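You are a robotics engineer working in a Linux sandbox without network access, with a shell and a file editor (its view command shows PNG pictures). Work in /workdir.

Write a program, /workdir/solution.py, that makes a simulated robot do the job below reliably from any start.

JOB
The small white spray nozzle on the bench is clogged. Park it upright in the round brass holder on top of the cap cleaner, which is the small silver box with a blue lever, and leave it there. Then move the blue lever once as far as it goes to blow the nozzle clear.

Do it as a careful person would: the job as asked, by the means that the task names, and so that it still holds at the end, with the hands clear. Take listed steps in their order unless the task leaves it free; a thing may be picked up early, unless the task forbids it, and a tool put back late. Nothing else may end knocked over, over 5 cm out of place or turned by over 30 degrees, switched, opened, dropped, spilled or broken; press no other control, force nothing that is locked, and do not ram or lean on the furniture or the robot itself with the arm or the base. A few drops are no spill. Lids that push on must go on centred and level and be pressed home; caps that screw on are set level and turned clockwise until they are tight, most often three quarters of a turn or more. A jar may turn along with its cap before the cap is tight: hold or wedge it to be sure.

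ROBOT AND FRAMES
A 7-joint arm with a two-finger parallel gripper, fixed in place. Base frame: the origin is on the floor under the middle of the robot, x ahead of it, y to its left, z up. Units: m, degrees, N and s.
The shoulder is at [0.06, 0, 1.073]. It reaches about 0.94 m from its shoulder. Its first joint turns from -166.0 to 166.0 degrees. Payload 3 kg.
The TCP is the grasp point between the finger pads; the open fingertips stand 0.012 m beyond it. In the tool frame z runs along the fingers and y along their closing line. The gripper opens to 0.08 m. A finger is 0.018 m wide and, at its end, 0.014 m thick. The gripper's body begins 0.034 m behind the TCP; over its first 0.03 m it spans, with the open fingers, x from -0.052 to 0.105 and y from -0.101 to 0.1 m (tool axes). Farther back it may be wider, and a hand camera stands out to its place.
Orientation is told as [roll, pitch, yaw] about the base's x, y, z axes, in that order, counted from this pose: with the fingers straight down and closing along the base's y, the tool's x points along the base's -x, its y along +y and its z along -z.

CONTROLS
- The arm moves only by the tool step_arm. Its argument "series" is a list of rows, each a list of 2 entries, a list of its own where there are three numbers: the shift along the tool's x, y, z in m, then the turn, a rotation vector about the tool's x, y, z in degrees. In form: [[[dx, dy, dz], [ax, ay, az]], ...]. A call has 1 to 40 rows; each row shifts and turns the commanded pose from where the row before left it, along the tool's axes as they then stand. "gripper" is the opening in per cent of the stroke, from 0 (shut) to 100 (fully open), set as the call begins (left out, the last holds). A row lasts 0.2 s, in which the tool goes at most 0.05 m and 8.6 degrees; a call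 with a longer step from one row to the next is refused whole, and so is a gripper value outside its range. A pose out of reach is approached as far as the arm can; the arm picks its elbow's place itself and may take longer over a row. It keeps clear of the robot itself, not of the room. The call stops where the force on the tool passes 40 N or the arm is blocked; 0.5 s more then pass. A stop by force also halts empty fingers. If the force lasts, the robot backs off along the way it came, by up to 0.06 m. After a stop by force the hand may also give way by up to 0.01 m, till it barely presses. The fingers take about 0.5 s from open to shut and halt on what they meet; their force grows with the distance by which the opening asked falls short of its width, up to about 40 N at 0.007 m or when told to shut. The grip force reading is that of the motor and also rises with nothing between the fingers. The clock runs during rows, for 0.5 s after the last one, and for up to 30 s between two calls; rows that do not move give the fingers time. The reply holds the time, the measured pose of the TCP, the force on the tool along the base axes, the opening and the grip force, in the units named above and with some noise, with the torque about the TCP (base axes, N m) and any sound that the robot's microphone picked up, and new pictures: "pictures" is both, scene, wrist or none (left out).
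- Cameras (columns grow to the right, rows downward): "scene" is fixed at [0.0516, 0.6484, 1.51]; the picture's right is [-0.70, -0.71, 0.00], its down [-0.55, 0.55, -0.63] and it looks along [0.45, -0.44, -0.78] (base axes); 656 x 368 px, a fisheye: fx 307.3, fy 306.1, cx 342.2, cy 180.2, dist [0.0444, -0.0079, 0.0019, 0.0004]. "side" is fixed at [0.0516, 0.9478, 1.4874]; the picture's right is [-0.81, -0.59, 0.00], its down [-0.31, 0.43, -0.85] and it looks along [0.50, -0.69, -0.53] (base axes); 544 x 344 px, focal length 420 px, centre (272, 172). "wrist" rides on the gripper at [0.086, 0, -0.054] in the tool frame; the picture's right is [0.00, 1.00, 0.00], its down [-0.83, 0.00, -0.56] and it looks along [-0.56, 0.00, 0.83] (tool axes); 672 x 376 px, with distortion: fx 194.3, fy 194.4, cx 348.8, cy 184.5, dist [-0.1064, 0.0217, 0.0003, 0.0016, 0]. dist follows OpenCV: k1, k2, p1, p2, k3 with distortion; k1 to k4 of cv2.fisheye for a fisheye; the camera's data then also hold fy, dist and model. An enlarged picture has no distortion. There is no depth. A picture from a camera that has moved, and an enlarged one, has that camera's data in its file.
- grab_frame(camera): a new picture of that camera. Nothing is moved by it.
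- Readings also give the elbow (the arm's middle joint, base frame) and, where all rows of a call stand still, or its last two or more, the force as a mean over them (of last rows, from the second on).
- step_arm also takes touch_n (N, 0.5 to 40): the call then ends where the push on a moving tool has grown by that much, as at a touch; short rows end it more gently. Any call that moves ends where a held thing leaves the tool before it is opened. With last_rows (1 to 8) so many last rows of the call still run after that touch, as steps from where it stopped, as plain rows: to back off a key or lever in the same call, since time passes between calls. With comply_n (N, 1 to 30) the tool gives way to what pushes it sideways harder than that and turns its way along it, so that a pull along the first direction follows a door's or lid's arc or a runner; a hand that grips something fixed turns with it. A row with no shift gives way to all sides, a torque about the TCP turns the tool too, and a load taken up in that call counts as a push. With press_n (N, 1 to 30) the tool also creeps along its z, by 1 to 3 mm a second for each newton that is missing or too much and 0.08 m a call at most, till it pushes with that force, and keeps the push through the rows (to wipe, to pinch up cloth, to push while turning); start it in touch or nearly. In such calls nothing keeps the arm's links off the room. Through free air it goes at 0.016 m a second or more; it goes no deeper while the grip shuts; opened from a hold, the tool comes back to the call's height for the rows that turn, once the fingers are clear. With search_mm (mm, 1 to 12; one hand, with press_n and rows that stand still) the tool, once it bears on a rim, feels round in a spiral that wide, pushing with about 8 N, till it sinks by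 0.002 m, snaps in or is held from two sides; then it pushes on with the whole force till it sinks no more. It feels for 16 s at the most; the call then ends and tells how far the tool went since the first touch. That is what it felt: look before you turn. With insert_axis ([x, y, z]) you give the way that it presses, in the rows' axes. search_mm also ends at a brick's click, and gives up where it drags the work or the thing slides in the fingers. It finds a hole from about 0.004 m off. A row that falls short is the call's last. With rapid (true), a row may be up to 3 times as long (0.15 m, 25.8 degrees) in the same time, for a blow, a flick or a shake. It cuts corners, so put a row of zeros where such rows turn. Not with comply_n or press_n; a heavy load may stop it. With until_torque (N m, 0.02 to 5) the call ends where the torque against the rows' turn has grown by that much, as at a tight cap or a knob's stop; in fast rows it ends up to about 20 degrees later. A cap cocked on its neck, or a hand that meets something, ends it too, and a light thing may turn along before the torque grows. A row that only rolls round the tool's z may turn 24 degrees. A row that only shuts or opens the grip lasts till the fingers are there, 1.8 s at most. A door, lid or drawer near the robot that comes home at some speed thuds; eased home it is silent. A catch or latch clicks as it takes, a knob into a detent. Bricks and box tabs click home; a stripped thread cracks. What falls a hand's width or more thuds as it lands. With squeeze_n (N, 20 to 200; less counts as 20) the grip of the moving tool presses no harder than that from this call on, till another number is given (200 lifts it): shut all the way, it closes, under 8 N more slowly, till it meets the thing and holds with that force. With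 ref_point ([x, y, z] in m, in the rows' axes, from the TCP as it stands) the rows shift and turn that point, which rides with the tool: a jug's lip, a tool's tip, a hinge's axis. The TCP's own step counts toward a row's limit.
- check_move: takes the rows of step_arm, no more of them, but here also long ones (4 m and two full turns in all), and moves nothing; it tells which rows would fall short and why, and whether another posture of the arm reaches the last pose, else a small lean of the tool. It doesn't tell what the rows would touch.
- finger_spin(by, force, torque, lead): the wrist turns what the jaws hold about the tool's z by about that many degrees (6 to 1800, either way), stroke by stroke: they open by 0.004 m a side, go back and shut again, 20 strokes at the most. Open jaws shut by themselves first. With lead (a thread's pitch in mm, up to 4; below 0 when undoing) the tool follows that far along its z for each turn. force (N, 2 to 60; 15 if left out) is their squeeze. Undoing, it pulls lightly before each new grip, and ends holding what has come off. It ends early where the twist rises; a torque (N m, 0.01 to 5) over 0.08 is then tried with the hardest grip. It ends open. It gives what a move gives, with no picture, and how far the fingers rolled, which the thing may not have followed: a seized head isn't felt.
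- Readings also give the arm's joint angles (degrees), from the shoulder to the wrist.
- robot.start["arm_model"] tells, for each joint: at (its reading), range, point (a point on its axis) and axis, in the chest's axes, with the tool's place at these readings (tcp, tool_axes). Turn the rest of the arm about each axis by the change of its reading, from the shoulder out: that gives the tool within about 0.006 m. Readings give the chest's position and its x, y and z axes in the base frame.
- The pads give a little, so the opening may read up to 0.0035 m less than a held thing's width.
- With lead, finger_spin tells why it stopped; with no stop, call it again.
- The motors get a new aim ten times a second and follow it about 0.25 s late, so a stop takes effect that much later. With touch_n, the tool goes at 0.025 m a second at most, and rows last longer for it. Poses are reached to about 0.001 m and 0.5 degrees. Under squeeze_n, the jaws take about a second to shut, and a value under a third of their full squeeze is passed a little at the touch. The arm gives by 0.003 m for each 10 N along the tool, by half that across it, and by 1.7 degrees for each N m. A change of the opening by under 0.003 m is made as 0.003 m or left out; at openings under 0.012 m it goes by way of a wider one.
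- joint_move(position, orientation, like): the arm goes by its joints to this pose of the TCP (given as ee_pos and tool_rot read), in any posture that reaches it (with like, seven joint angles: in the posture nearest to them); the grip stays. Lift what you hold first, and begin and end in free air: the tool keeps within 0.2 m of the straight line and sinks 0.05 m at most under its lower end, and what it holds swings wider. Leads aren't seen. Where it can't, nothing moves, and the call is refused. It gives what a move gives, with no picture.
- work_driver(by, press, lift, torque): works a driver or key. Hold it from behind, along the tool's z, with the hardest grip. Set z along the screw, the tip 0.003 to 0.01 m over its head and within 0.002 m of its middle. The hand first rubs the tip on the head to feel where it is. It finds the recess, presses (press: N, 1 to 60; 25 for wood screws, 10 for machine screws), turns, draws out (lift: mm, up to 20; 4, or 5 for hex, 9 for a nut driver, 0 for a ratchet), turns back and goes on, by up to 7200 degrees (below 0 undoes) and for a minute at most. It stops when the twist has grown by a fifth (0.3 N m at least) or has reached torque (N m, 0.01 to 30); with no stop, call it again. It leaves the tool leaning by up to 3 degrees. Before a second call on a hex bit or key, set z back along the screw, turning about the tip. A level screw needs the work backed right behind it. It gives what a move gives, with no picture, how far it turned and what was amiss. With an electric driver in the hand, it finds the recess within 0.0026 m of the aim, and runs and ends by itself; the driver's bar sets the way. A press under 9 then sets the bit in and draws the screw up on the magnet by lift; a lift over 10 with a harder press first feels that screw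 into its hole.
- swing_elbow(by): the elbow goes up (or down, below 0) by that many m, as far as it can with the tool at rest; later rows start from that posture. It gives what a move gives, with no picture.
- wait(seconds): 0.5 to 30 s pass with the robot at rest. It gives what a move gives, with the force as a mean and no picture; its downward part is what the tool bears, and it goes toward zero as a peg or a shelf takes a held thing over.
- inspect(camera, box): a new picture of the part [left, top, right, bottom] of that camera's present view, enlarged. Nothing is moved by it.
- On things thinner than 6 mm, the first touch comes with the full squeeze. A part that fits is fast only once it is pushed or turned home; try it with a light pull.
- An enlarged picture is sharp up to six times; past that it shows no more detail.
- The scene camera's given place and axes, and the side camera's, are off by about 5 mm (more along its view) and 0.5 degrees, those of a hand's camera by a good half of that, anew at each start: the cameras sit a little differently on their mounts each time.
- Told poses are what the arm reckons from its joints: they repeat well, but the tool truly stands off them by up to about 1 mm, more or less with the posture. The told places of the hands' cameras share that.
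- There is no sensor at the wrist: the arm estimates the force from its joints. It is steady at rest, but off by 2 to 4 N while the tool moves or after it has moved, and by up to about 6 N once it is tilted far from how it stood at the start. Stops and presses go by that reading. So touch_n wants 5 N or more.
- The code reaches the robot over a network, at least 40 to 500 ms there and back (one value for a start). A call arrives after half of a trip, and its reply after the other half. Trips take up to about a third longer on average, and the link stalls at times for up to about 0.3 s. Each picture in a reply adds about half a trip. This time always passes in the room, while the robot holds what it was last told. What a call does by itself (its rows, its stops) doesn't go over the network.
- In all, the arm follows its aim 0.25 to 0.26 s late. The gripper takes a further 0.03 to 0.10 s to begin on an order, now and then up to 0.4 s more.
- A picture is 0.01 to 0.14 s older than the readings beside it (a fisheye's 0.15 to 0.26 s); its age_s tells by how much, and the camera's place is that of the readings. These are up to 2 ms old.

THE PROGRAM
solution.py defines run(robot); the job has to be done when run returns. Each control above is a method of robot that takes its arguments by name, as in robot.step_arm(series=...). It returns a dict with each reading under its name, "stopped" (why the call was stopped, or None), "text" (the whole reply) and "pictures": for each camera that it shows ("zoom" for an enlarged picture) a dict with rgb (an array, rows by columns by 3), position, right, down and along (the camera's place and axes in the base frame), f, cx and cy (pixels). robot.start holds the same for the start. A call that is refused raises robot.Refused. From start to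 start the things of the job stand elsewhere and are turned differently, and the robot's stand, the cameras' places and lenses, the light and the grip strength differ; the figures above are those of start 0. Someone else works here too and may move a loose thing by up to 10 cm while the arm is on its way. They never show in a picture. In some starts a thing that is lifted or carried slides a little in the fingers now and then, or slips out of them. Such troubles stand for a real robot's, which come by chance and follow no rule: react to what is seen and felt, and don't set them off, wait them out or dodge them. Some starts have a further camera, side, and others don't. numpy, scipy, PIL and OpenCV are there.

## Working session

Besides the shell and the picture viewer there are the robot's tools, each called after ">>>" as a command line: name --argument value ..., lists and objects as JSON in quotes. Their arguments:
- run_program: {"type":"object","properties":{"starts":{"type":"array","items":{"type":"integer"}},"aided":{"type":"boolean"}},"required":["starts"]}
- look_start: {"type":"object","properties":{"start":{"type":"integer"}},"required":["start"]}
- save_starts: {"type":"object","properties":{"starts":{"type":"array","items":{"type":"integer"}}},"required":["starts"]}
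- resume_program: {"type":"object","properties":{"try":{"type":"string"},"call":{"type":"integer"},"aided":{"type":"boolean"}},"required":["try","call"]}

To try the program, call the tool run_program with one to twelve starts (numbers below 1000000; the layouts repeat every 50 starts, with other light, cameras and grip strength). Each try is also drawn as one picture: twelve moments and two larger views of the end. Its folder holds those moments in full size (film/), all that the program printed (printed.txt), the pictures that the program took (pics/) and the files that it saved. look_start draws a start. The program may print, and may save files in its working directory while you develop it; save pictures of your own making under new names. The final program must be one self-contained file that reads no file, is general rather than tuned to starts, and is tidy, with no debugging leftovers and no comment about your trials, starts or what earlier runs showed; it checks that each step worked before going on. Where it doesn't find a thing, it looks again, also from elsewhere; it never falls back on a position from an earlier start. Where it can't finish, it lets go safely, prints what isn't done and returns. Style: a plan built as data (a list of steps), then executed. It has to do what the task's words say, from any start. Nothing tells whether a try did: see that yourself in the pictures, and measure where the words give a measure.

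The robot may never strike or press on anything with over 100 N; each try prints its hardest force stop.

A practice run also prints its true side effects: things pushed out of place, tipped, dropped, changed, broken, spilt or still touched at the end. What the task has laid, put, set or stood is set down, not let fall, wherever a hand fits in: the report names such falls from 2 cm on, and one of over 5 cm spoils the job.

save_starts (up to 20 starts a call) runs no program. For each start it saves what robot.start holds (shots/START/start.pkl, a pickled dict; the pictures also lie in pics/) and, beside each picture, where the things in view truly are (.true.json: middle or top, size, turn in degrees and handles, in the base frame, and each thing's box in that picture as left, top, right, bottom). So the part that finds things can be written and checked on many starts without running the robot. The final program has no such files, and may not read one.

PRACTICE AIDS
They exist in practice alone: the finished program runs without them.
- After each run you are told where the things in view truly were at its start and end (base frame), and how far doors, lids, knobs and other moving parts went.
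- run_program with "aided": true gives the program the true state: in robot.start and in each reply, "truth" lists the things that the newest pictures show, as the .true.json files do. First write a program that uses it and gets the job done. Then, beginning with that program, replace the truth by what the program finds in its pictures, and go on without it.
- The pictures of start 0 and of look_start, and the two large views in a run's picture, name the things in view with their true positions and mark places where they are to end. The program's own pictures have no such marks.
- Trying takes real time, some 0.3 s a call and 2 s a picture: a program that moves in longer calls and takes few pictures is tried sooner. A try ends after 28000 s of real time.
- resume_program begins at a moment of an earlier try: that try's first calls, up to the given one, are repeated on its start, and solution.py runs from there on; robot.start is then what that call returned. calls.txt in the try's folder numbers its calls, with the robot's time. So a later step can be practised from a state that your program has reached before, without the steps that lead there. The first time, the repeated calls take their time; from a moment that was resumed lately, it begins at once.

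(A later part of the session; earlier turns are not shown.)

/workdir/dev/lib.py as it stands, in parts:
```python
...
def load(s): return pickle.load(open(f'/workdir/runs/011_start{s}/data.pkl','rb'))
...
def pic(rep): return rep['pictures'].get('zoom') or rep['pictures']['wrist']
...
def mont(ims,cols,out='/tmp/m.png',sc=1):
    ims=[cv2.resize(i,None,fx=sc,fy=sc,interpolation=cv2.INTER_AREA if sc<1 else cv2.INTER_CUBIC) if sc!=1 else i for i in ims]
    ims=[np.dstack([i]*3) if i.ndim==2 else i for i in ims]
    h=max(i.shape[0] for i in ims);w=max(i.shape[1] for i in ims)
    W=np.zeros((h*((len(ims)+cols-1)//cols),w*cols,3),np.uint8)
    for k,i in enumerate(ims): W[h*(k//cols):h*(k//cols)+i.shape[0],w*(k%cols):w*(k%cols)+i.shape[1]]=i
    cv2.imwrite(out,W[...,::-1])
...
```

```bash
cd /workdir; cat dev/parts/30_cleaner.py dev/parts/40_map.py
```

```text
# ---------------------------------------------------------------- the cap cleaner
# Its own frame: the origin lies on the bench under the holder, x runs along the lever's axle
# toward the lever, y toward the clear guard at the back, z up.

PLATE = ((-0.0735, -0.0635, 0.0), (0.0735, 0.104, 0.006))
HOUSING = ((-0.037, -0.037, 0.0), (0.037, 0.074, 0.060))
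GUARD = ((-0.037, 0.053, 0.060), (0.037, 0.060, 0.146))
CUP_RADIUS, CUP_FLOOR, CUP_RIM = 0.0143, 0.064, 0.071
PIVOT = np.array([0.056, 0.040, 0.040])
GRIP_RADIUS, GRIP_SPAN = 0.0135, (0.05, 0.15)
LEVER_REST, LEVER_TRAVEL = 30.0, 35.0

YELLOW = np.array([0.5, 0.5, -1.0])
BLUE = np.array([-1.0, 0.0, 1.0])
RED = np.array([1.0, -0.5, -0.5])
BRIGHT = np.ones(3) / 3


def lever_line(angle):
    """The lever's direction at this angle from upright, in the cleaner's frame."""
    return np.array([0.0, -np.sin(np.radians(angle)), np.cos(np.radians(angle))])


def lever_grip(angle):
    line = lever_line(angle)
    return np.vstack([ring(PIVOT + r * line, line, radius) for r, radius in
                      ((GRIP_SPAN[0], 0.0125), (GRIP_SPAN[1] - 0.002, 0.014), (GRIP_SPAN[1], 0.012))])


def box_corners(low, high):
    return lattice(*zip(low, high))


def placed(points, poses):
    """Points of the cleaner's frame in the base frame, for poses (x, y, z, yaw)."""
    poses = np.asarray(poses, float)[..., None, :]
    along = heading(poses[..., 3])
    return poses[..., :3] + points[:, :1] * along + points[:, 1:2] * np.cross(UP, along) + points[:, 2:] * UP


def blobs(image, sizes, count):
    """The pixels at which the image has its strongest spots of these sizes."""
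    spots = np.max([ndimage.gaussian_filter(image, s) - ndimage.gaussian_filter(image, 2.2 * s) for s in sizes], 0)
    rows, columns = np.nonzero(spots == ndimage.maximum_filter(spots, 9))
    return np.c_[columns, rows][np.argsort(-spots[rows, columns])[:count]]


def spot_cleaner(views):
    """A rough pose of the cleaner in wide views, and how well they show it (0 to 1 for each view)."""
    rim = [(x, y, np.sign(x), 0) for x in (-0.073, 0.073) for y in (-0.04, -0.01, 0.02, 0.05, 0.08)]
    rim = np.array(rim + [(x, y, 0, np.sign(y)) for x in (-0.045, -0.015, 0.015, 0.045) for y in (-0.062, 0.105)])
    groups = [ring(CUP_RIM * UP, UP, 0.006, 4),
              np.array([(x, y, 0.06) for x in (-0.024, 0.024) for y in (-0.024, 0, 0.03)] + [(0, 0.03, 0.06)]),
              np.c_[rim[:, :2] - 0.01 * rim[:, 2:], np.full(len(rim), 0.006)],
              np.c_[rim[:, :2] + 0.01 * rim[:, 2:], np.zeros(len(rim))],
              PIVOT + np.linspace(0.065, 0.13, 5)[:, None] * lever_line(LEVER_REST)]
    cuts = np.cumsum([len(group) for group in groups])[:-1]
    images = [view.logs(0.8) for view in views]

    def score(poses):
        points = placed(np.vstack(groups), poses)
        total = np.zeros(len(poses))
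        for view, image in zip(views, images):
            pixels = view.project(points)
            cup, top, plate, bench, lever = np.split(sample(image, pixels), cuts, 1)
            grey = np.median(top @ YELLOW, 1)
            total += (np.clip(((cup @ YELLOW).mean(1) - grey) / 0.7, 0.35, 1)
                      * np.clip(1.3 - np.abs(top @ YELLOW) / 0.4, 0, 1).mean(1)
                      * np.clip(np.tanh(2 * (bench - plate) @ BRIGHT).mean(1), 0, 1)
                      * np.clip((lever @ BLUE - 0.2) / 0.5, 0, 1).mean(1)
                      * view.holds(pixels[:, 0]))
        return total

    found = []
    for view, image in zip(views, images):
        for colour, anchor in ((YELLOW, groups[0].mean(0)), (BLUE, groups[-1].mean(0))):
            pixels = blobs(image @ colour, (1.5, 2.5, 4), 25)
            places = np.vstack([view.on_level(pixels, view.eye[2] - drop) for drop in np.geomspace(0.15, 0.75, 15)])
            poses = np.vstack([np.c_[places - placed(anchor[None], [0, 0, 0, yaw]), np.full(len(places), yaw)]
                               for yaw in range(0, 360, 12)])
            found += [search_grid(score, pose, (0.015, 0.015, 0.02, 10), (5, 5, 5, 5), 4)
                      for pose in poses[np.argsort(-score(poses))[:3]]]
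    return max(found, key=lambda item: item[1])


def fit_cleaner(views, pose, turning):
    """The cleaner's pose from its plate and lever, what the camera is turned by (about turning degrees
    at most), and the share of the outlines that was found."""
    parts = [(box_corners(*PLATE), -BRIGHT, 72), (lever_grip(LEVER_REST), BLUE, 40)]

    def model(values, view):
        back = view.axes.T @ Rotation.from_rotvec(values[4:], degrees=True).as_matrix() @ view.axes
        return [(view.tcp + (placed(corners, values[:4]) - view.tcp) @ back, colour, count)
                for corners, colour, count in parts]

    values, shares = fit_outlines(views, model, [*pose, 0, 0, 0], [0.03, 0.03, 0.03, 10] + [turning] * 3,
                                  (0.012, 0.008, 0.005, 0.003, 0.002, 0.0015), faint=0.15)
    return values[:4], values[4:], np.mean(shares)


def fit_cup(view, rim):
    """The middle of the holder's rim in a view from straight above, and the share of it that was found."""
    values, shares = fit_outlines([view], lambda xy, _: [(ring(np.r_[xy, rim[2]], UP, CUP_RADIUS), YELLOW, 48)],
                                  rim[:2], (0.01, 0.01), (0.005, 0.002, 0.001), faint=0.15)
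    return np.r_[values, rim[2]], shares[0][0]


# ---------------------------------------------------------------- the hand's shape
# A pose is (x, y, z, azimuth, tilt): the fingers close level, and lean from straight down toward the
# azimuth, with the camera on that side. The azimuth is not wrapped, as the last joint has stops.

def tool_axes(poses):
    ahead, tilt = heading(poses[..., 3]), np.radians(poses[..., 4:5])
    x, z = ahead * np.cos(tilt) + UP * np.sin(tilt), ahead * np.sin(tilt) - UP * np.cos(tilt)
    return np.stack([x, np.cross(z, x), z], -1)


def shifted(pose, shift):
    return pose + np.r_[shift, 0, 0]


def spread(waypoints, step, turn=8.0):
    """Poses along straight lines through the waypoints, at most step (m) and turn (degrees) apart."""
    poses = [waypoints[0]]
    for a, b in zip(waypoints, waypoints[1:]):
        count = max(np.linalg.norm((b - a)[:3]) / step, np.linalg.norm((b - a)[3:]) / turn)
        poses += list(np.linspace(a, b, int(np.ceil(count)) + 1)[1:])
    return np.array(poses)


def fingertip_drop(tilt):
    """How far the lowest corner of the fingers hangs under the TCP."""
    sin, cos = np.abs(np.sin(np.radians(tilt))), np.cos(np.radians(tilt))
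    return np.maximum(0.009 * sin + 0.0095 * cos, 0.0065 * sin + 0.012 * cos)


def hand_balls(gap):
    """Balls that fill the hand, in the tool frame: middles, radii and how much room each wants."""
    def both(*offsets):
        return [side * (gap / 2 + offset) for side in (-1, 1) for offset in offsets]

    parts = [(lattice((-0.006, 0.006), both(0.003, 0.0105), (-0.003, 0.0085)), 0.003, 0.25),
             (lattice((-0.005, 0.005), both(0.011), (-0.012,)), 0.0065, 0.5),
             (lattice((-0.005, 0.005), both(0.008, 0.019), (-0.026,)), 0.007, 0.5),
             (lattice((-0.009, 0.009), np.linspace(-0.09, 0.09, 11), (-0.046,)), 0.012, 1),
             (lattice((0,), np.linspace(-0.078, 0.078, 7), (-0.072,)), 0.027, 1),
             (lattice((-0.045,), (-0.012, 0.012), (-0.055, -0.074)), 0.011, 1),
             (lattice((0.085, 0.098), (-0.006, 0.006), (-0.058, -0.073)), 0.012, 1),
             (np.array([(0.04, 0, -0.09), (0.063, 0, -0.08)]), 0.018, 1),
             (lattice((0,), (0,), np.linspace(-0.125, -0.265, 5)), 0.048, 1)]
    return (np.vstack([middles for middles, _, _ in parts]),
            *(np.concatenate([np.full(len(part[0]), part[i]) for part in parts]) for i in (1, 2)))


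# ---------------------------------------------------------------- the bench and what stands on it

CELL = 0.005
TONES = np.array([BRIGHT, YELLOW, [1.0, -1.0, 0.0]], np.float32).T


def middle(stack):
    """The median along the first axis, leaving out masked values."""
    ordered = np.sort(stack, 0)
    count = np.isfinite(stack).sum(0, keepdims=True)
    return (np.take_along_axis(ordered, np.maximum(count - 1, 0) // 2, 0)[0]
            + np.take_along_axis(ordered, np.minimum(count // 2, len(stack) - 1), 0)[0]) / 2


def between(values, low, high):
    return np.all((values > low) & (values < high), -1)


def cleaner_distance(points):
    """Distances from points of the cleaner's frame to the cleaner."""
    boxes = [PLATE, HOUSING, GUARD, ((-0.011, -0.011, 0.06), (0.011, 0.011, CUP_RIM))]
    rods = [(PIVOT - (0.02, 0, 0), PIVOT + (0.003, 0, 0), 0.015),
            (PIVOT, PIVOT + 0.05 * lever_line(LEVER_REST), 0.007),
            (*(PIVOT + r * lever_line(LEVER_REST) for r in (GRIP_SPAN[0] + 0.007, GRIP_SPAN[1] - 0.007)), 0.0145)]
    distances = [np.linalg.norm(points - np.clip(points, low, high), axis=-1) for low, high in boxes]
    for a, b, radius in rods:
        along = np.clip((points - a) @ (b - a) / ((b - a) @ (b - a)), 0, 1)
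        distances.append(np.linalg.norm(points - a - along[..., None] * (b - a), axis=-1) - radius)
    return np.min(distances, 0)


class Bench:
    """The room over the bench, in the cleaner's frame, as wide views from many places show it."""

    LOW = np.array([-0.75, -0.45, 0.0])
    SHAPE = (300, 170, 54)

    def __init__(self, pose):
        self.origin, self.yaw = pose[:3], pose[3]
        self.axes = np.array([heading(self.yaw), heading(self.yaw + 90), UP])
        self.cells = self.LOW + CELL * lattice(range(self.SHAPE[0]), range(self.SHAPE[1]), [0]).reshape(
            *self.SHAPE[:2], 3)
        self.front = self.bare = self.filled = self.distances = None

    def world(self, local):
        return self.origin + np.asarray(local) @ self.axes

    def local(self, points):
        return (points - self.origin) @ self.axes.T

    def measure(self, views):
        """Map what stands here: all from the bench up that no view sees the bench top through, and
        all of a strong colour that the views agree on."""
        images = [view.without_hand(view.logs(0.7) @ TONES) for view in views]

        def level(height):
            points = self.world(self.cells + height * UP)
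            return np.array([sample(image, view.project(points)) for view, image in zip(views, images)])

        tops = level(0.0)
        near = between(self.cells[..., :2], (-0.3, -0.2), (0.3, 0.2))
        gains = np.nan_to_num(middle((tops - middle(tops))[:, near].swapaxes(0, 1)))
        gains += middle(middle(tops - gains[:, None, None])[near])
        images = [image - gain for image, gain in zip(images, gains)]
        bare = self.bare_parts(level(0.0))
        self.bare = bare.sum(0) >= 2
        strip = self.bare[np.abs(self.cells[:, 0, 0] - 0.1) < 0.25].mean(0) > 0.4
        self.front = self.cells[0, ~strip & (self.cells[0, :, 1] < -0.12), 1].max(initial=self.LOW[1])

        through = np.zeros(self.SHAPE, np.uint8)
        solid = np.zeros(self.SHAPE, bool)
        for k in range(self.SHAPE[2]):
            for view, mask in zip(views, bare):
                eye = (self.local(view.eye) - self.LOW) / CELL
                grow = eye[2] / max(eye[2] - k - 0.5, 0.1)
                warp = np.array([[grow, 0, eye[1] * (1 - grow)], [0, grow, eye[0] * (1 - grow)]])
                through[..., k] += cv2.warpAffine(mask.astype(np.float32), warp, self.SHAPE[1::-1],
                                                  flags=cv2.INTER_LINEAR | cv2.WARP_INVERSE_MAP) > 0.9
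            tones = level((k + 0.5) * CELL)
            usual, seen = middle(tones), np.isfinite(tones[..., 0]).sum(0)
            alike = between(np.abs(tones - usual), -1, (0.45, 0.3, 0.2)).sum(0)
            strong = ~between(usual, (-0.6, -0.45, -0.2), (9, 0.45, 0.5))
            solid[..., k] = (through[..., k] == 0) & strong & (alike >= np.maximum(4, 0.7 * seen))

        labels, _ = ndimage.label(solid, np.ones((3, 3, 3)))
        solid &= np.bincount(labels.ravel())[labels] >= 12
        solid[..., 10:] = ndimage.binary_dilation(solid, [[[1, 1, 1, 1, 1]]])[..., 10:]
        for k in range(self.SHAPE[2] - 2, -1, -1):
            solid[..., k] |= solid[..., k + 1] & (through[..., k] <= 0.25 * len(views))
        unseen = np.cumprod(through == 0, 2, dtype=bool)
        self.filled = solid | (unseen & unseen[..., 1:2])
        self.filled[self.cells[..., 1] < self.front + 0.02] = False
        self.filled[between(self.cells[..., :2], np.subtract(PLATE[0][:2], 0.012), np.add(PLATE[1][:2], 0.008))] = False
        self.vacate(self.origin)

    def bare_parts(self, tops):
        """For each view, the cells at which it shows the bare bench top, paint stains included."""
        tops[~between(tops, (-0.7, -0.3, -0.2), (0.5, 0.35, 0.4))] = np.nan
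        tops[(tops[..., 0] > 0.1) & (tops[..., 1] < -0.2)] = np.nan
        usual = middle(tops)
        alike = between(np.abs(tops - usual), -1, (0.13, 0.06, 0.045))
        steady = alike.sum(0) >= np.maximum(2, 0.5 * np.isfinite(tops[..., 0]).sum(0))
        wood = ndimage.binary_opening(steady & (usual[..., 1] > -0.06), np.ones((3, 3)))
        stained = ndimage.distance_transform_edt(~wood) * CELL < 0.05
        return ndimage.binary_opening(alike & steady & stained, np.ones((1, 2, 2)))

    def vacate(self, place):
        """Take the nozzle at this place out of the map."""
        self.filled[np.linalg.norm((self.cells - self.local(place))[..., :2], axis=-1) < 0.015, :8] = False
        self.distances = (ndimage.distance_transform_edt(~self.filled) * CELL - CELL / 2).astype(np.float32)

    def distance(self, points):
        """How far these points are from the cleaner and all else that stands on the bench."""
        local = self.local(points)
        index = (local - self.LOW) / CELL - (0, 0, 0.5)
        mapped = ndimage.map_coordinates(self.distances, np.moveaxis(index, -1, 0), order=1, mode="nearest")
        above = np.maximum(index[..., 2] - self.SHAPE[2] + 1, 0) * CELL
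        return np.minimum(np.hypot(np.maximum(mapped, 0), above), cleaner_distance(local))

    def room(self, poses, gap, load=None):
        """The free room around the hand at each pose; load is the middle of a held nozzle in the tool frame."""
        middles, radii, wants = hand_balls(gap)
        if load is not None:
            middles, radii, wants = np.vstack([middles, load]), np.r_[radii, 0.009], np.r_[wants, 0.4]
        points = poses[..., None, :3] + middles @ tool_axes(poses).swapaxes(-1, -2)
        over = np.where(wants == 1, 2 * (points[..., 2] - self.origin[2] - radii), 1)
        return np.minimum((self.distance(points) - radii) / wants, over).min(-1)

    def in_sight(self, eyes, place):
        """Whether nothing stands between each eye and the place."""
        rays = (eyes - place) / np.linalg.norm(eyes - place, axis=-1, keepdims=True)
        return self.distance(place + rays[:, None] * np.linspace(0.03, 0.22, 24)[:, None]).min(1) > 0.007
```

```bash
cd /workdir; cat dev/parts/50_nozzle.py dev/parts/60_arm.py; cat dev/lib.py
```

```text
# ---------------------------------------------------------------- the nozzle
# A short white prism. The red outlet on its side sits nearer to the top than to the foot.

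NOZZLE_RADIUS, NOZZLE_HALF = 0.0072, 0.0075
OUTLET_RADIUS, OUTLET_RISE, OUTLET_SPAN = 0.0047, 0.0015, (0.0066, 0.0086)


def nozzle_parts(centre, axis, view):
    """The nozzle's body and the end face that is turned to the view."""
    rim = ring(np.zeros(3), axis, 1.0)
    near = axis * np.sign((view.eye - centre) @ axis + 1e-9)
    face = rim * (NOZZLE_RADIUS - 0.0011) + near * NOZZLE_HALF
    shoulder = rim * NOZZLE_RADIUS + near * (NOZZLE_HALF - 0.0011)
    return [(centre + np.vstack([face, shoulder, -shoulder, -face]), None, 56), (centre + face, None, 28)]


def white_spots(views, level):
    """Places on this level at which the wide views show a small white thing, likeliest first."""
    images = [view.without_hand(view.logs(0.6)) for view in views]
    places = np.vstack([view.on_level(blobs(np.nan_to_num(image[..., 2], nan=6.0), (2, 3, 4.5), 150), level)
                        for view, image in zip(views, images)])
    probes = np.vstack([ring(np.zeros(3), UP, radius, count) for radius, count in ((0.003, 4), (0.0165, 12), (0.011, 8))])
    scores = []
    for view, image in zip(views, images):
        colours = sample(image, view.project(places[:, None] + probes))
        core, around = colours[:, :4].mean(1), np.sort(colours[:, 4:16, 2], 1)
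        bench = np.nanmedian(colours[:, 4:16] @ BRIGHT)
        step = np.clip(core[:, 2] - around[:, -3], 0, 0.45)
        white = np.clip(1.6 - np.abs(core @ YELLOW - 0.07) / 0.25, 0, 1) * np.clip(1.6 - np.abs(core @ RED) / 0.25, 0, 1)
        on_black = np.clip(np.median(colours[:, 16:] @ YELLOW, 1) / 0.2, 0.4, 1)
        scores.append(np.nan_to_num(step * white * on_black * np.clip((core @ BRIGHT - bench + 0.5) / 0.5, 0, 1)))
    scores = np.sort(scores, 0)[::-1]
    scores = np.average(scores[:4], 0, (3, 3, 1, 1)[:len(views)])
    spots = []
    for i in np.argsort(-scores)[:400]:
        if scores[i] > 0.05 and all(np.linalg.norm(places[i] - place) > 0.018 for place, _ in spots):
            spots.append((places[i], scores[i]))
    return spots


def match_nozzle(view, centre, axes, span):
    """For each axis, how well the edges in a close view suit a nozzle within span of centre, and at which pixel."""
    scale = view.scale(centre)
    logs = view.logs(max(0.7, 0.00015 * scale))
    gap, results = max(1.2, 0.0003 * scale), []
    for axis in axes:
        edges = [outline(view.project(corners), count) for corners, _, count in nozzle_parts(centre, axis, view)]
        points, normals = (np.vstack(part) for part in zip(*edges))

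        def score(shifts):
            at = points + shifts[:, None]
            across = sample(logs, at + gap * normals) - sample(logs, at - gap * normals)
            along = sample(logs, at + gap * normals[:, ::-1] * (1, -1)) - sample(logs, at - gap * normals[:, ::-1] * (1, -1))
            step = np.maximum(np.abs(across).max(-1) - np.abs(along).max(-1), 0)
            return (step / (step + 0.05)).mean(1)

        count = 2 * int(span / 0.0005) + 1
        shift, _ = search_grid(score, (0, 0), (span * scale,) * 2, (count, count), 1)
        shift, best = search_grid(score, shift, (0.0004 * scale,) * 2, (5, 5), 1)
        results.append((best, view.project(centre) + shift))
    return results


def centre_on_white(view, place, span):
    """The place, moved on its level to the middle of the white spot that a close view shows within span."""
    scale = view.scale(place)
    blue = view.logs(1.0)[..., 2]
    pixels = view.project(place) + scale * span * lattice(*[np.linspace(-1, 1, 31)] * 2)
    core, around = (sample(blue, pixels[:, None] + scale * ring(np.zeros(3), UP, radius, 12)[:, :2])
                    for radius in (0.0045, 0.0125))
    score = np.sort(core, 1)[:, 3:].mean(1) - np.sort(around, 1)[:, 4:-1].mean(1)
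    return view.on_level(pixels[np.argmax(score)], place[2])[0]


def meeting_point(views, pixels, guess, trust):
    """Where the rays through these pixels meet; trust weighs the guess against them."""
    lhs, rhs = trust * np.eye(3), trust * guess
    for view, pixel in zip(views, pixels):
        ray = unit(view.rays(pixel)[0])
        across = np.eye(3) - np.outer(ray, ray)
        lhs, rhs = lhs + across, rhs + across @ view.eye
    return np.linalg.solve(lhs, rhs)


def fit_nozzle(views, centre, axis, leeway):
    """The nozzle's middle and axis, refined; leeway is for x, y, z (m) and for heading and slope (degrees)."""
    side = unit(np.cross(UP, axis) + 1e-6 * views[0].tool[:, 1])

    def pose(values):
        return values[:3], Rotation.from_rotvec(values[3] * UP + values[4] * side, degrees=True).apply(axis)

    values, shares = fit_outlines(views, lambda values, view: nozzle_parts(*pose(values), view),
                                  [*centre, 0, 0], leeway, (0.001, 0.0006, 0.0006), faint=0.05)
    return (*pose(values), float(np.mean(np.array(shares) @ (0.67, 0.33))))


def find_pose(views, place):
    """The nozzle near this place in close views: its middle, its axis (either way) and how well it fits."""
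    axes = [UP, *heading(np.arange(0, 180, 12))]
    matches = [match_nozzle(view, centre_on_white(view, place, 0.015), axes, 0.0045) for view in views]
    totals = np.mean([[best for best, _ in match] for match in matches], 0)
    fits = []
    for i in (0, 1 + int(np.argmax(totals[1:]))):
        centre = meeting_point(views, [match[i][1] for match in matches], place, 0.002)
        centre, axis, share = fit_nozzle(views, centre, axes[i], (0.003, 0.003, 0.003, 10, 3 if i else 0.01))
        fits.append((centre, axis, (share + totals[i]) / 2))
    return fits


def find_outlet(views, centre, axis):
    """How well the red in the views suits an outlet nearer to the end at +axis and at -axis, and its direction."""
    reds = [view.logs(0.8) @ RED for view in views]
    best = {1: (0.0, None), -1: (0.0, None)}
    for sign in best:
        for out in ring(np.zeros(3), axis, 1.0, 72):
            both = either = 0
            for view, red in zip(views, reds):
                half = int(0.014 * view.scale(centre))
                corner = np.round(view.project(centre)).astype(int) - half
                seen = cv2.getRectSubPix(red.astype(np.float32), (2 * half + 1,) * 2, tuple(corner + float(half))) > 0.8
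                mask = np.zeros(seen.shape, np.uint8)
                disc = np.vstack([ring(centre + sign * OUTLET_RISE * axis + r * out, out, OUTLET_RADIUS, 12)
                                  for r in OUTLET_SPAN])
                layers = [(nozzle_parts(centre, axis, view)[0][0], 0), (disc, 1)]
                for corners, value in layers[::1 if unit(view.eye - centre) @ out > 0 else -1]:
                    hull = cv2.convexHull(((view.project(corners) - corner) * 8).astype(np.int32))
                    cv2.fillConvexPoly(mask, hull, value, shift=3)
                both += np.sum(seen & (mask > 0))
                either += np.sum(seen | (mask > 0)) + (0.002 * view.scale(centre)) ** 2
            if both / either > best[sign][0]:
                best[sign] = (both / either, out)
    return best


# ---------------------------------------------------------------- the arm

class Arm:
    """Moves the tool through poses, foresees the joints on the way, and takes pictures."""

    def __init__(self, robot):
        self.robot = robot
        model = robot.start["arm_model"]
        chest, axes = np.array(robot.start["chest position"]), np.array(robot.start["chest axes"])
        self.rest, self.limits = np.radians(model["at"]), np.radians(model["range"])
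        self.pivots, self.axles = chest + model["point"] @ axes, np.array([unit(a) for a in model["axis"] @ axes])
        self.rest_tcp, self.rest_axes = chest + model["tcp"] @ axes, (model["tool_axes"] @ axes).T
        self.shoulder = self.pivots[1]
        self.mount = np.zeros(6)
        self.trail = []
        self.note(robot.start, 180.0)

    def note(self, reply, azimuth):
        self.reply = reply
        self.joints = np.radians(reply["joint angles"])
        self.gap = reply["finger_gap"]
        self.axes = Rotation.from_euler("xyz", reply["tool_rot"], degrees=True).as_matrix() @ np.diag([-1, 1, -1])
        self.pose = np.r_[reply["ee_pos"], azimuth + wrap(bearing(self.axes[:, 1]) + 90 - azimuth),
                          np.degrees(np.arctan2(self.axes[2, 0], -self.axes[2, 2]))]

    def unwrap(self, azimuth, place):
        """The same azimuth, counted so that the last joint is nearest to the middle of its range."""
        centre = bearing(place[:3] - self.shoulder) + 180 - np.degrees(self.limits[6].mean())
        return centre + wrap(azimuth - centre)

    def forward(self, joints):
        turn, shift, pivots, axles = np.eye(3), np.zeros(3), [], []
        turns = Rotation.from_rotvec(self.axles * (joints - self.rest)[:, None]).as_matrix()
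        for pivot, axle, own in zip(self.pivots, self.axles, turns):
            pivots.append(turn @ pivot + shift)
            axles.append(turn @ axle)
            turn, shift = turn @ own, shift + turn @ (pivot - own @ pivot)
        return turn @ self.rest_tcp + shift, turn @ self.rest_axes, np.array(pivots), np.array(axles)

    def foresee(self, waypoints, bench, joints=None):
        """The joints at the end of this path; None if it leaves the arm's easy reach or the links hit something."""
        joints = self.joints if joints is None else joints
        poses, links = spread(waypoints, 0.04), []
        low, high = self.limits[:, 0] + np.radians(6), self.limits[:, 1] - np.radians(6)
        low[[3, 5]] = np.radians((32, 14))
        low, high = np.minimum(low, joints - 0.02), np.maximum(high, joints + 0.02)
        for pose, axes in zip(poses, tool_axes(poses)):
            for _ in range(2):
                tcp, now, pivots, axles = self.forward(joints)
                miss = np.r_[pose[:3] - tcp, Rotation.from_matrix(axes @ now.T).as_rotvec()]
                jacobian = np.vstack([np.cross(axles, tcp - pivots).T, axles.T])
                joints = joints + jacobian.T @ np.linalg.solve(jacobian @ jacobian.T + 1e-4 * np.eye(6), miss)
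            if np.linalg.norm(miss[:3]) > 0.008 or not between(joints, low, high):
                return None
            links.append(np.linspace(pivots[5], pivots[3], 5))
        if bench is not None and np.any(bench.distance(np.array(links[1:] or links)) < (0.06, 0.075, 0.07, 0.07, 0.08)):
            return None
        return joints

    def follow(self, waypoints, step=0.04, turn=8.0, **options):
        """Go through the waypoints and come to rest. Returns why the arm stopped short, or None."""
        poses = spread([self.pose, *waypoints], step, turn)[1:]
        for first in range(0, max(len(poses), 1), 36):
            part = poses[first:first + 36]
            rows, place, axes = [], self.pose[:3], self.axes
            for pose, goal in zip(part, tool_axes(part)):
                rows.append([((pose[:3] - place) @ axes).tolist(),
                             Rotation.from_matrix(axes.T @ goal).as_rotvec(degrees=True).tolist()])
                place, axes = pose[:3], goal
            passed = np.vstack([self.pose, part])
            reply = self.robot.step_arm(series=rows + [[[0, 0, 0], [0, 0, 0]]] * 2, pictures="none", **options)
            reached = len(part) if not reply["stopped"] else int(np.argmin(
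                np.linalg.norm(passed[:, :3] - reply["ee_pos"], axis=1)))
            self.note(reply, passed[reached, 3])
            self.trail += list(passed[:reached])
            if reply["stopped"]:
                return reply["stopped"]
        return None

    def go(self, waypoints, step=0.04, **options):
        stopped = self.follow(waypoints, step, **options)
        if stopped:
            raise Trouble(f"the arm was stopped ({stopped})")
        if np.linalg.norm(self.pose[:3] - waypoints[-1][:3]) > 0.01:
            raise Trouble("the arm fell short of its aim")

    def settle(self, pose, **options):
        """Go the last few millimetres to a pose."""
        for _ in range(3):
            if np.linalg.norm(self.pose[:3] - pose[:3]) > 0.0005:
                self.go([pose], 0.005, **options)

    def grip(self, gap, **options):
        reply = self.robot.step_arm(series=[[[0, 0, 0], [0, 0, 0]]] * 5, gripper=100 * gap / STROKE,
                                    pictures="none", **options)
        self.note(reply, self.pose[3])

    def wide(self):
        return View(self.robot.grab_frame(camera="wrist")["pictures"]["wrist"], self.mount)

    def close(self, place, width):
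        """An enlarged view that is about width (m) high at this place; None if the place is out of the picture."""
        lens = View(dict(self.robot.start["pictures"]["wrist"], position=self.pose[:3] + self.axes @ CAMERA_EYE,
                         **dict(zip(("right", "down", "along"), CAMERA_AXES @ self.axes.T))), self.mount)
        pixel = lens.project(place)
        if not lens.holds(pixel, 10):
            return None
        half = np.clip(0.5 * width * lens.scale(place), 32, 150) * lens.size / lens.size[1]
        pixel = np.clip(pixel, half + 1, lens.size - half - 1)
        box = [int(v) for v in (*(pixel - half), *(pixel + half))]
        return View(self.robot.inspect(camera="wrist", box=box)["pictures"]["zoom"], self.mount)
import glob, pickle, json, sys, numpy as np, cv2, time
np.set_printoptions(precision=4,suppress=True,linewidth=170)
for f in sorted(glob.glob('/workdir/dev/parts/[0-8]*.py')): exec(compile(open(f).read(),f,'exec'))
SURV=[0,1,5,7,9,16,21,28,29,39]
def load(s): return pickle.load(open(f'/workdir/runs/011_start{s}/data.pkl','rb'))
def truth(rep): return {t['name']:t for t in (rep['truth'] if isinstance(rep['truth'],list) else rep['truth']['things'])}
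def alltruth(data):
    T={}
    for tag,r in data:
        if r.get('truth'): T.update(truth(r))
    return T
def pic(rep): return rep['pictures'].get('zoom') or rep['pictures']['wrist']
def draw(view,parts,col=(0,255,0),im=None,k=1):
    im=cv2.resize(view.rgb,None,fx=k,fy=k,interpolation=cv2.INTER_CUBIC) if im is None else im
    for c in parts:
        h=cv2.convexHull(((view.project(c[0] if isinstance(c,tuple) else c)+.5)*k-.5).astype(np.float32))
        cv2.polylines(im,[(h*16).astype(np.int32)],True,col,1,cv2.LINE_AA,4)
    return im
def mont(ims,cols,out='/tmp/m.png',sc=1):
    ims=[cv2.resize(i,None,fx=sc,fy=sc,interpolation=cv2.INTER_AREA if sc<1 else cv2.INTER_CUBIC) if sc!=1 else i for i in ims]
    ims=[np.dstack([i]*3) if i.ndim==2 else i for i in ims]
    h=max(i.shape[0] for i in ims);w=max(i.shape[1] for i in ims)
    W=np.zeros((h*((len(ims)+cols-1)//cols),w*cols,3),np.uint8)
    for k,i in enumerate(ims): W[h*(k//cols):h*(k//cols)+i.shape[0],w*(k%cols):w*(k%cols)+i.shape[1]]=i
    cv2.imwrite(out,W[...,::-1])
def crop(view,im,P,w,k=1):
    u,v=((view.project(np.array(P))+.5)*k).astype(int);im=cv2.copyMakeBorder(im,w*3,w*3,w*3,w*3,0);return im[max(v+2*w,0):v+4*w,max(u+2*w,0):u+4*w].copy()
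def frame_of(T):
    sp=np.array(T['cap cleaner spigot']['top']);a=np.radians(T['cap cleaner spigot']['yaw']+90);U=np.array([np.cos(a),np.sin(a),0])
    U2=np.array(T['cap cleaner air lever']['axis'])
    if U@U2<0.9: U=U2/np.linalg.norm(U2)
    return np.array([sp[0],sp[1],.88]),U,np.cross(UP,U)
def jet(x): return cv2.applyColorMap(np.clip(np.nan_to_num(x)*255,0,255).astype(np.uint8),cv2.COLORMAP_TURBO)[...,::-1]
def top(a): return np.ascontiguousarray(a.swapaxes(0,1)[::-1])
def mount_of(D): return np.r_[camera_shift([pic(r) for t,r in D[:4]],.08)[0],0,0,0]
```

```bash
cd /workdir; cat dev/t_m.py; echo ------; cat dev/ref.py; echo -----; cat solution.py | head -120; ls runs | tail -30
```

```text
from lib import *
CAL=pickle.load(open('cal.pkl','rb'));ims=[]
for s in SURV:
    D=load(s);T=alltruth(D);nz=np.array(T['clogged nozzle']['centre']);mo,pose=CAL[s];B=Bench(pose)
    vs=[View(pic(r),mo) for t,r in D if t in 'A B H'.split()]
    t=time.time();B.measure(vs);t=time.time()-t
    sp=white_spots(vs,pose[2]+.011)
    sp=[(p,q) for p,q in sp if between(B.local(p)[:2],(-.6,-.27),(.6,.35))]
    rank=[i for i,(p,q) in enumerate(sp) if np.linalg.norm(p-nz)<.012]
    B.vacate(nz)
    g=lattice(range(0,360,10),(0,15,30,35,40));P=np.c_[np.tile(nz*[1,1,0],(len(g),1))+(.88+.0059+fingertip_drop(g[:,1]))[:,None]*UP,g[:,0]+pose[3],g[:,1]]
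    r=B.room(P,.025).reshape(36,5)
    print(s,round(t,1),'front',B.front.round(3),'rank',rank,[round(float(q),2) for p,q in sp[:4]],'room',[(int(r[:,i].max()*1e3),int(r[:,i].argmax()*10),int((r[:,i]>.003).sum())) for i in range(5)])
    H=(B.filled*np.arange(1,55)).max(2)*CELL;im=top(jet(H/.25));q=((B.local(nz)-B.LOW)/CELL).round().astype(int);im[169-q[1],q[0]]=255;ims.append(im)
for t in (25,28,30,35,40,45):
    g=np.arange(-30,180,6.);P=np.c_[np.tile(B.world([0,0,.0651+.0059+fingertip_drop(t)]),(len(g),1)),g+pose[3],g*0+t]
    P[:,2]+=.002
    mid,rad,w=hand_balls(.025);pts=P[:,None,:3]+mid@tool_axes(P).swapaxes(-1,-2);r=((B.distance(pts)-rad)[:,w==1]).min(1)
    print(t,[(int(a),int(b*1e3)) for a,b in zip(g,r) if b>0])
mont(ims,3,sc=2.05)
------
from lib import *
# reference geometry for offline checks only
CYL=[(u,-.16,r,z0,z1) for u in(-.22,-.30) for r,z0,z1 in((.025,0,.112),(.019,.112,.121),(.014,.121,.141),(.005,.141,.162))]
CYL+=[(-.24,.04,.055,0,.06),(-.24,.04,.045,.06,.078),(-.24,.04,.031,.078,.11),(-.5,-.14,.027,0,.09),(-.6,-.12,.035,0,.08)]
BOX=[((-.312,-.045,0),(-.168,.108,.006)),((-.288,-.04,0),(-.192,0,.045)),((-.278,-.062,.02),(-.264,-.04,.033)),((-.72,.0,0),(-.38,.3,.006)),((-.72,.07,0),(-.40,.3,.37)),((.19,.062,0),(.53,.26,.008)),((.28,.095,0),(.5,.22,.22))]
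ROD=[((.24,.15,.07),(.47,.15,.07),.062),((.03,.074,.03),(.05,.115,.02),.005),((.05,.115,.02),(.12,.15,.03),.005),((.12,.15,.03),(.18,.15,.07),.005),((-.5,-.14,0),(-.5,-.09,.21),.008),((-.5,-.14,0),(-.53,-.18,.21),.008)]
def ref_dist(P):
    d=[cleaner_distance(P)]
    for u,v,r,a,b in CYL:
        q=np.hypot(P[...,0]-u,P[...,1]-v)-r;h=np.maximum(P[...,2]-b,a-P[...,2]-(a==0));d.append(np.minimum(np.maximum(q,h),0)+np.hypot(np.maximum(q,0),np.maximum(h,0)))
    for lo,hi in BOX: d.append(np.linalg.norm(P-np.clip(P,lo,hi),axis=-1))
    for a,b,r in ROD:
        a,b=np.array(a),np.array(b);t=np.clip((P-a)@(b-a)/((b-a)@(b-a)),0,1);d.append(np.linalg.norm(P-a-t[...,None]*(b-a),axis=-1)-r)
    return np.min(d,0)
class Ref(Bench):
    def distance(s,p): return ref_dist(s.local(p))
def ref_parts():
    o=[np.vstack([ring(np.array([u,v,z]),UP,r) for z in(a,b)]) for u,v,r,a,b in CYL]+[box_corners(*b) for b in BOX+[GUARD,HOUSING]]
    for a,b,r in ROD+[(PIVOT-(.02,0,0),PIVOT+(.012,0,0),.015)]: a,b=np.array(a),np.array(b);o.append(np.vstack([ring(c,unit(b-a),r) for c in(a,b)]))
    return o
if __name__=='__main__':
    CAL=pickle.load(open('cal.pkl','rb'));ims=[]
    for s,ks in((29,(6,14,16)),(1,(5,10,16))):
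        D=load(s);mo,pose=CAL[s];B=Bench(pose);W=[View(pic(r),mo) for t,r in D if 'wrist' in r['pictures']]
        for k in ks:
            v=W[k];im=draw(v,[B.world(c) for c in ref_parts() if v.holds(v.project(B.world(c)),-60).all()],k=2.4);ims.append(crop(v,im,B.world([-.25,-.03,.03] if s==29 else [.12,.07,.03]),310,2.4))
    mont(ims,3)
-----
import numpy as np, cv2, pickle
from scipy.spatial.transform import Rotation as Rot
R0=np.diag([-1.,1.,-1.])
def rot_of(rpy): return Rot.from_euler('xyz',rpy,degrees=True).as_matrix()@R0
def down(yaw,tilt=0):
    return Rot.from_euler('z',yaw,degrees=True).as_matrix()@Rot.from_euler('y',tilt,degrees=True).as_matrix()@R0
class Arm:
    def __init__(s,robot):
        s.r=robot; s.note(robot.start)
    def note(s,rep):
        s.last=rep; s.p=np.array(rep['ee_pos'],float); s.R=rot_of(rep['tool_rot']); return rep
    def rows(s,p,R,step=0.04,turn=8):
        rv=Rot.from_matrix(s.R.T@R).as_rotvec()
        n=max(1,int(np.ceil(max(np.linalg.norm(p-s.p)/step,np.degrees(np.linalg.norm(rv))/turn))))
        out=[];Rk=s.R
        for k in range(n):
            out.append([(Rk.T@(p-s.p)/n).tolist(),np.degrees(rv/n).tolist()])
            Rk=Rk@Rot.from_rotvec(rv/n).as_matrix()
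        return out
    def go(s,p,R=None,step=0.04,**kw):
        R=s.R if R is None else R
        rows=s.rows(np.array(p,float),R,step)
        rep=s.note(s.r.step_arm(series=rows,**kw))
        LOG('go',np.round(p,4),'->',s.p,rep['tool_rot'],'F',rep['wrist_force'],'gap',rep['finger_gap'],rep['stopped'],rep['joint angles'])
        return rep
def truth(rep):
    return {t['name']:t for t in (rep['truth'] if isinstance(rep['truth'],list) else rep['truth']['things'])}
def project(c,P):
    P=np.atleast_2d(P)-c['position']
    x=P@c['right']/(P@c['along']);y=P@c['down']/(P@c['along'])
    if c.get('model')=='radial':
        k1,k2,p1,p2,k3=c['dist'];r=x*x+y*y;g=1+k1*r+k2*r*r+k3*r**3
        x,y=x*g+2*p1*x*y+p2*(r+2*x*x),y*g+p1*(r+2*y*y)+2*p2*x*y
    return np.stack([c['f']*x+c['cx'],c.get('fy',c['f'])*y+c['cy']],1)
def lean(az,tilt):
    a,t=np.radians([az,tilt]);h=np.array([np.cos(a),np.sin(a),0]);Z=np.array([0,0,1.])
    z=h*np.sin(t)-Z*np.cos(t);x=h*np.cos(t)+Z*np.sin(t)
    return np.stack([x,np.cross(z,x),z],1)
def LOG(*a):
    with open('log.txt','a') as f: print(*a,file=f)
class Kin:
    def __init__(s,start):
        m=start['arm_model']; s.at=np.radians(m['at']); s.lim=np.radians(m['range'])
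        C=np.array(start['chest position'])
        s.pt=np.array(m['point'])+C; s.ax=np.array(m['axis']); s.ax/=np.linalg.norm(s.ax,axis=1)[:,None]
        s.tcp=np.array(m['tcp'])+C; s.R=np.array(m['tool_axes']).T
    def fk(s,q):
        R=np.eye(3);t=np.zeros(3);P=[];A=[]
        Rs=Rot.from_rotvec(s.ax*(q-s.at)[:,None]).as_matrix()
        for i in range(7):
            P.append(R@s.pt[i]+t);A.append(R@s.ax[i])
            t=t+R@(s.pt[i]-Rs[i]@s.pt[i]);R=R@Rs[i]
        return R@s.tcp+t,R@s.R,np.array(P),np.array(A)
    def step(s,q,p,R,it=3):
        for _ in range(it):
            x,Rx,P,A=s.fk(q)
            J=np.vstack([np.cross(A,x-P).T,A.T]);e=np.r_[p-x,Rot.from_matrix(R@Rx.T).as_rotvec()]
            q=np.clip(q+J.T@np.linalg.solve(J@J.T+1e-4*np.eye(6),e),s.lim[:,0],s.lim[:,1])
        return q
def run(robot):
    a=Arm(robot);k=Kin(robot.start);Z=np.array([0,0,1.])
    T=truth(robot.start)
    sp=np.array(T['cap cleaner spigot']['top']); nz=np.array(T['clogged nozzle']['centre'])
    U=np.array(T['cap cleaner air lever']['axis']);U/=np.linalg.norm(U);V=np.cross(Z,U)
    au=np.degrees(np.arctan2(U[1],U[0]));av=au+90
    S=np.array([.06,0,0]);data=[];st=[180.,0.]
    def P(u,v,z,r):
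        d=sp*[1,1,0]+u*U+v*V-S; return S+d*min(1,r/np.linalg.norm(d))+z*Z
    def mv(p,az,th,tag):
        rad=np.degrees(np.arctan2(p[1],p[0]-.06))
        az=rad+np.clip((az-rad-10+180)%360-180+10 if tag!='B' else 0,-400,400) if False else az
        n=max(1,int(abs(az-st[0])/80)+1);p0=a.p.copy();a0,t0=st
        for i in range(1,n+1):
            a.go(p0+(p-p0)*i/n,lean(a0+(az-a0)*i/n,t0+(th-t0)*i/n),pictures='wrist' if i==n else 'none')
        st[:]=az,th
        data.append((tag,a.last))
    def zoom(P,w,tag):
        c=a.last['pictures']['wrist'];u,v=project(c,P)[0]
        try: data.append((tag,robot.inspect(camera='wrist',box=[int(u-w),int(v-w*.56),int(u+w),int(v+w*.56)])))
        except robot.Refused as e: LOG(e)
    data.append(('start',robot.start))
    p=a.p.copy();rad=np.degrees(np.arctan2(p[1],p[0]-.06))
    for d in (-60,40,140): mv(p,rad+180+d,0,'spin')
    for u in (.33,.11,-.11,-.33): mv(P(u,-.17,1.2,.62),av+180,0,'A')
    for u in (-.27,-.09,.09,.27):
        p=P(u,-.03,1.2,.7);rad=np.degrees(np.arctan2(p[1],p[0]-.06))
        mv(p,min(av,rad-5)+360,20,'B')
        if abs(u)<.1: zoom(sp,75,'holderB')
    mv(P(-.03,-.03,1.1,.8),au+48+360,30,'H');zoom(sp,75,'holder');zoom(a.p,112,'fingers')
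    t=truth(a.last).get('clogged nozzle')
    rad=np.degrees(np.arctan2(nz[1],nz[0]-.06));e=(nz-S)*[1,1,0];e/=np.linalg.norm(e)
    mv(a.p*[1,1,0]+1.14*Z,st[0],st[1],'up')
    mv(nz*[1,1,0]+1.14*Z-.03*e,rad+360-30,20,'N');zoom(nz,56,'nozzle')
    mv(nz*[1,1,0]+1.14*Z-.08*e,rad+270,0,'N');zoom(nz,56,'nozzle')
    mv(nz*[1,1,0]+1.14*Z-.10*e,rad+180,0,'N');zoom(nz,56,'nozzle');zoom(a.p,112,'fingers')
    pickle.dump(data,open('data.pkl','wb'))
006_start19
006_start22
007_start119
007_start122
007_start169
007_start172
007_start19
007_start22
007_start69
007_start72
008_start172
008_start19
008_start22
008_start72
009_start122
009_start172
009_start19
009_start22
009_start72
010_start72
011_start0
011_start1
011_start16
011_start21
011_start28
011_start29
011_start39
011_start5
011_start7
011_start9
```

View /workdir/start0/pics/000_side.png

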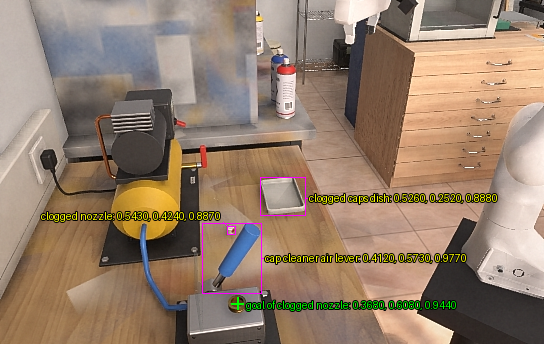

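```bash
cd /workdir/dev; cat > /tmp/v.py <<'E'
import sys; sys.path.insert(0,'/workdir/dev')
from lib import *
D=load(29)
print([t for t,r in D])
mont([pic(r)['rgb'] for t,r in D if t in ('A','B','H') ],3)
E
python3 /tmp/v.py; cp /tmp/m.png /tmp/m1.png; time python3 t_m.py
```

```text
['start', 'spin', 'spin', 'spin', 'A', 'A', 'A', 'A', 'B', 'B', 'holderB', 'B', 'holderB', 'B', 'H', 'holder', 'fingers', 'up', 'N', 'nozzle', 'N', 'nozzle', 'N', 'nozzle', 'fingers']
0 4.4 front -0.245 rank [0] [0.45, 0.4, 0.31, 0.26] room [(0, 250, 0), (-1, 130, 0), (5, 130, 1), (8, 130, 1), (12, 130, 9)]
1 4.4 front -0.25 rank [0] [0.45, 0.42, 0.3, 0.28] room [(-38, 0, 0), (-14, 150, 0), (-12, 130, 0), (-12, 130, 0), (-5, 240, 0)]
5 4.9 front -0.24 rank [0] [0.45, 0.36, 0.26, 0.23] room [(1, 150, 0), (13, 340, 3), (4, 330, 1), (1, 330, 0), (-3, 330, 0)]
7 4.5 front -0.305 rank [0] [0.38, 0.32, 0.29, 0.25] room [(-24, 0, 0), (-12, 290, 0), (-12, 280, 0), (-12, 280, 0), (-12, 280, 0)]
9 4.2 front -0.245 rank [1] [0.4, 0.39, 0.28, 0.26] room [(-11, 220, 0), (-4, 30, 0), (1, 20, 0), (1, 20, 0), (3, 20, 1)]
16 4.3 front -0.29 rank [6] [0.43, 0.41, 0.4, 0.4] room [(-6, 90, 0), (-9, 90, 0), (-10, 70, 0), (-9, 140, 0), (-3, 120, 0)]
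21 4.3 front -0.25 rank [0] [0.45, 0.32, 0.28, 0.27] room [(4, 110, 1), (19, 110, 6), (37, 90, 10), (39, 90, 9), (42, 90, 9)]
28 4.6 front -0.275 rank [0] [0.45, 0.35, 0.27, 0.21] room [(1, 120, 0), (-1, 230, 0), (5, 320, 1), (8, 320, 4), (8, 300, 10)]
29 4.3 front -0.345 rank [0] [0.45, 0.4, 0.3, 0.28] room [(-12, 60, 0), (-11, 90, 0), (-12, 350, 0), (-12, 350, 0), (-12, 350, 0)]
39 4.6 front -0.29 rank [0] [0.44, 0.43, 0.34, 0.32] room [(29, 20, 25), (28, 30, 25), (26, 270, 19), (27, 260, 17), (26, 260, 12)]
25 [(36, 2), (42, 8), (48, 5)]
28 [(36, 4), (42, 10), (48, 9), (54, 3)]
30 [(30, 0), (36, 6), (42, 12), (48, 11), (54, 5)]
35 [(30, 3), (36, 9), (42, 16), (48, 17), (54, 11), (60, 5)]
40 [(24, 0), (30, 6), (36, 13), (42, 19), (48, 21), (54, 16), (60, 10), (66, 5), (72, 0)]
45 [(24, 4), (30, 9), (36, 16), (42, 23), (48, 25), (54, 20), (60, 15), (66, 9), (72, 4)]
real	0m54.460s
user	0m52.365s
sys	0m1.793s
```

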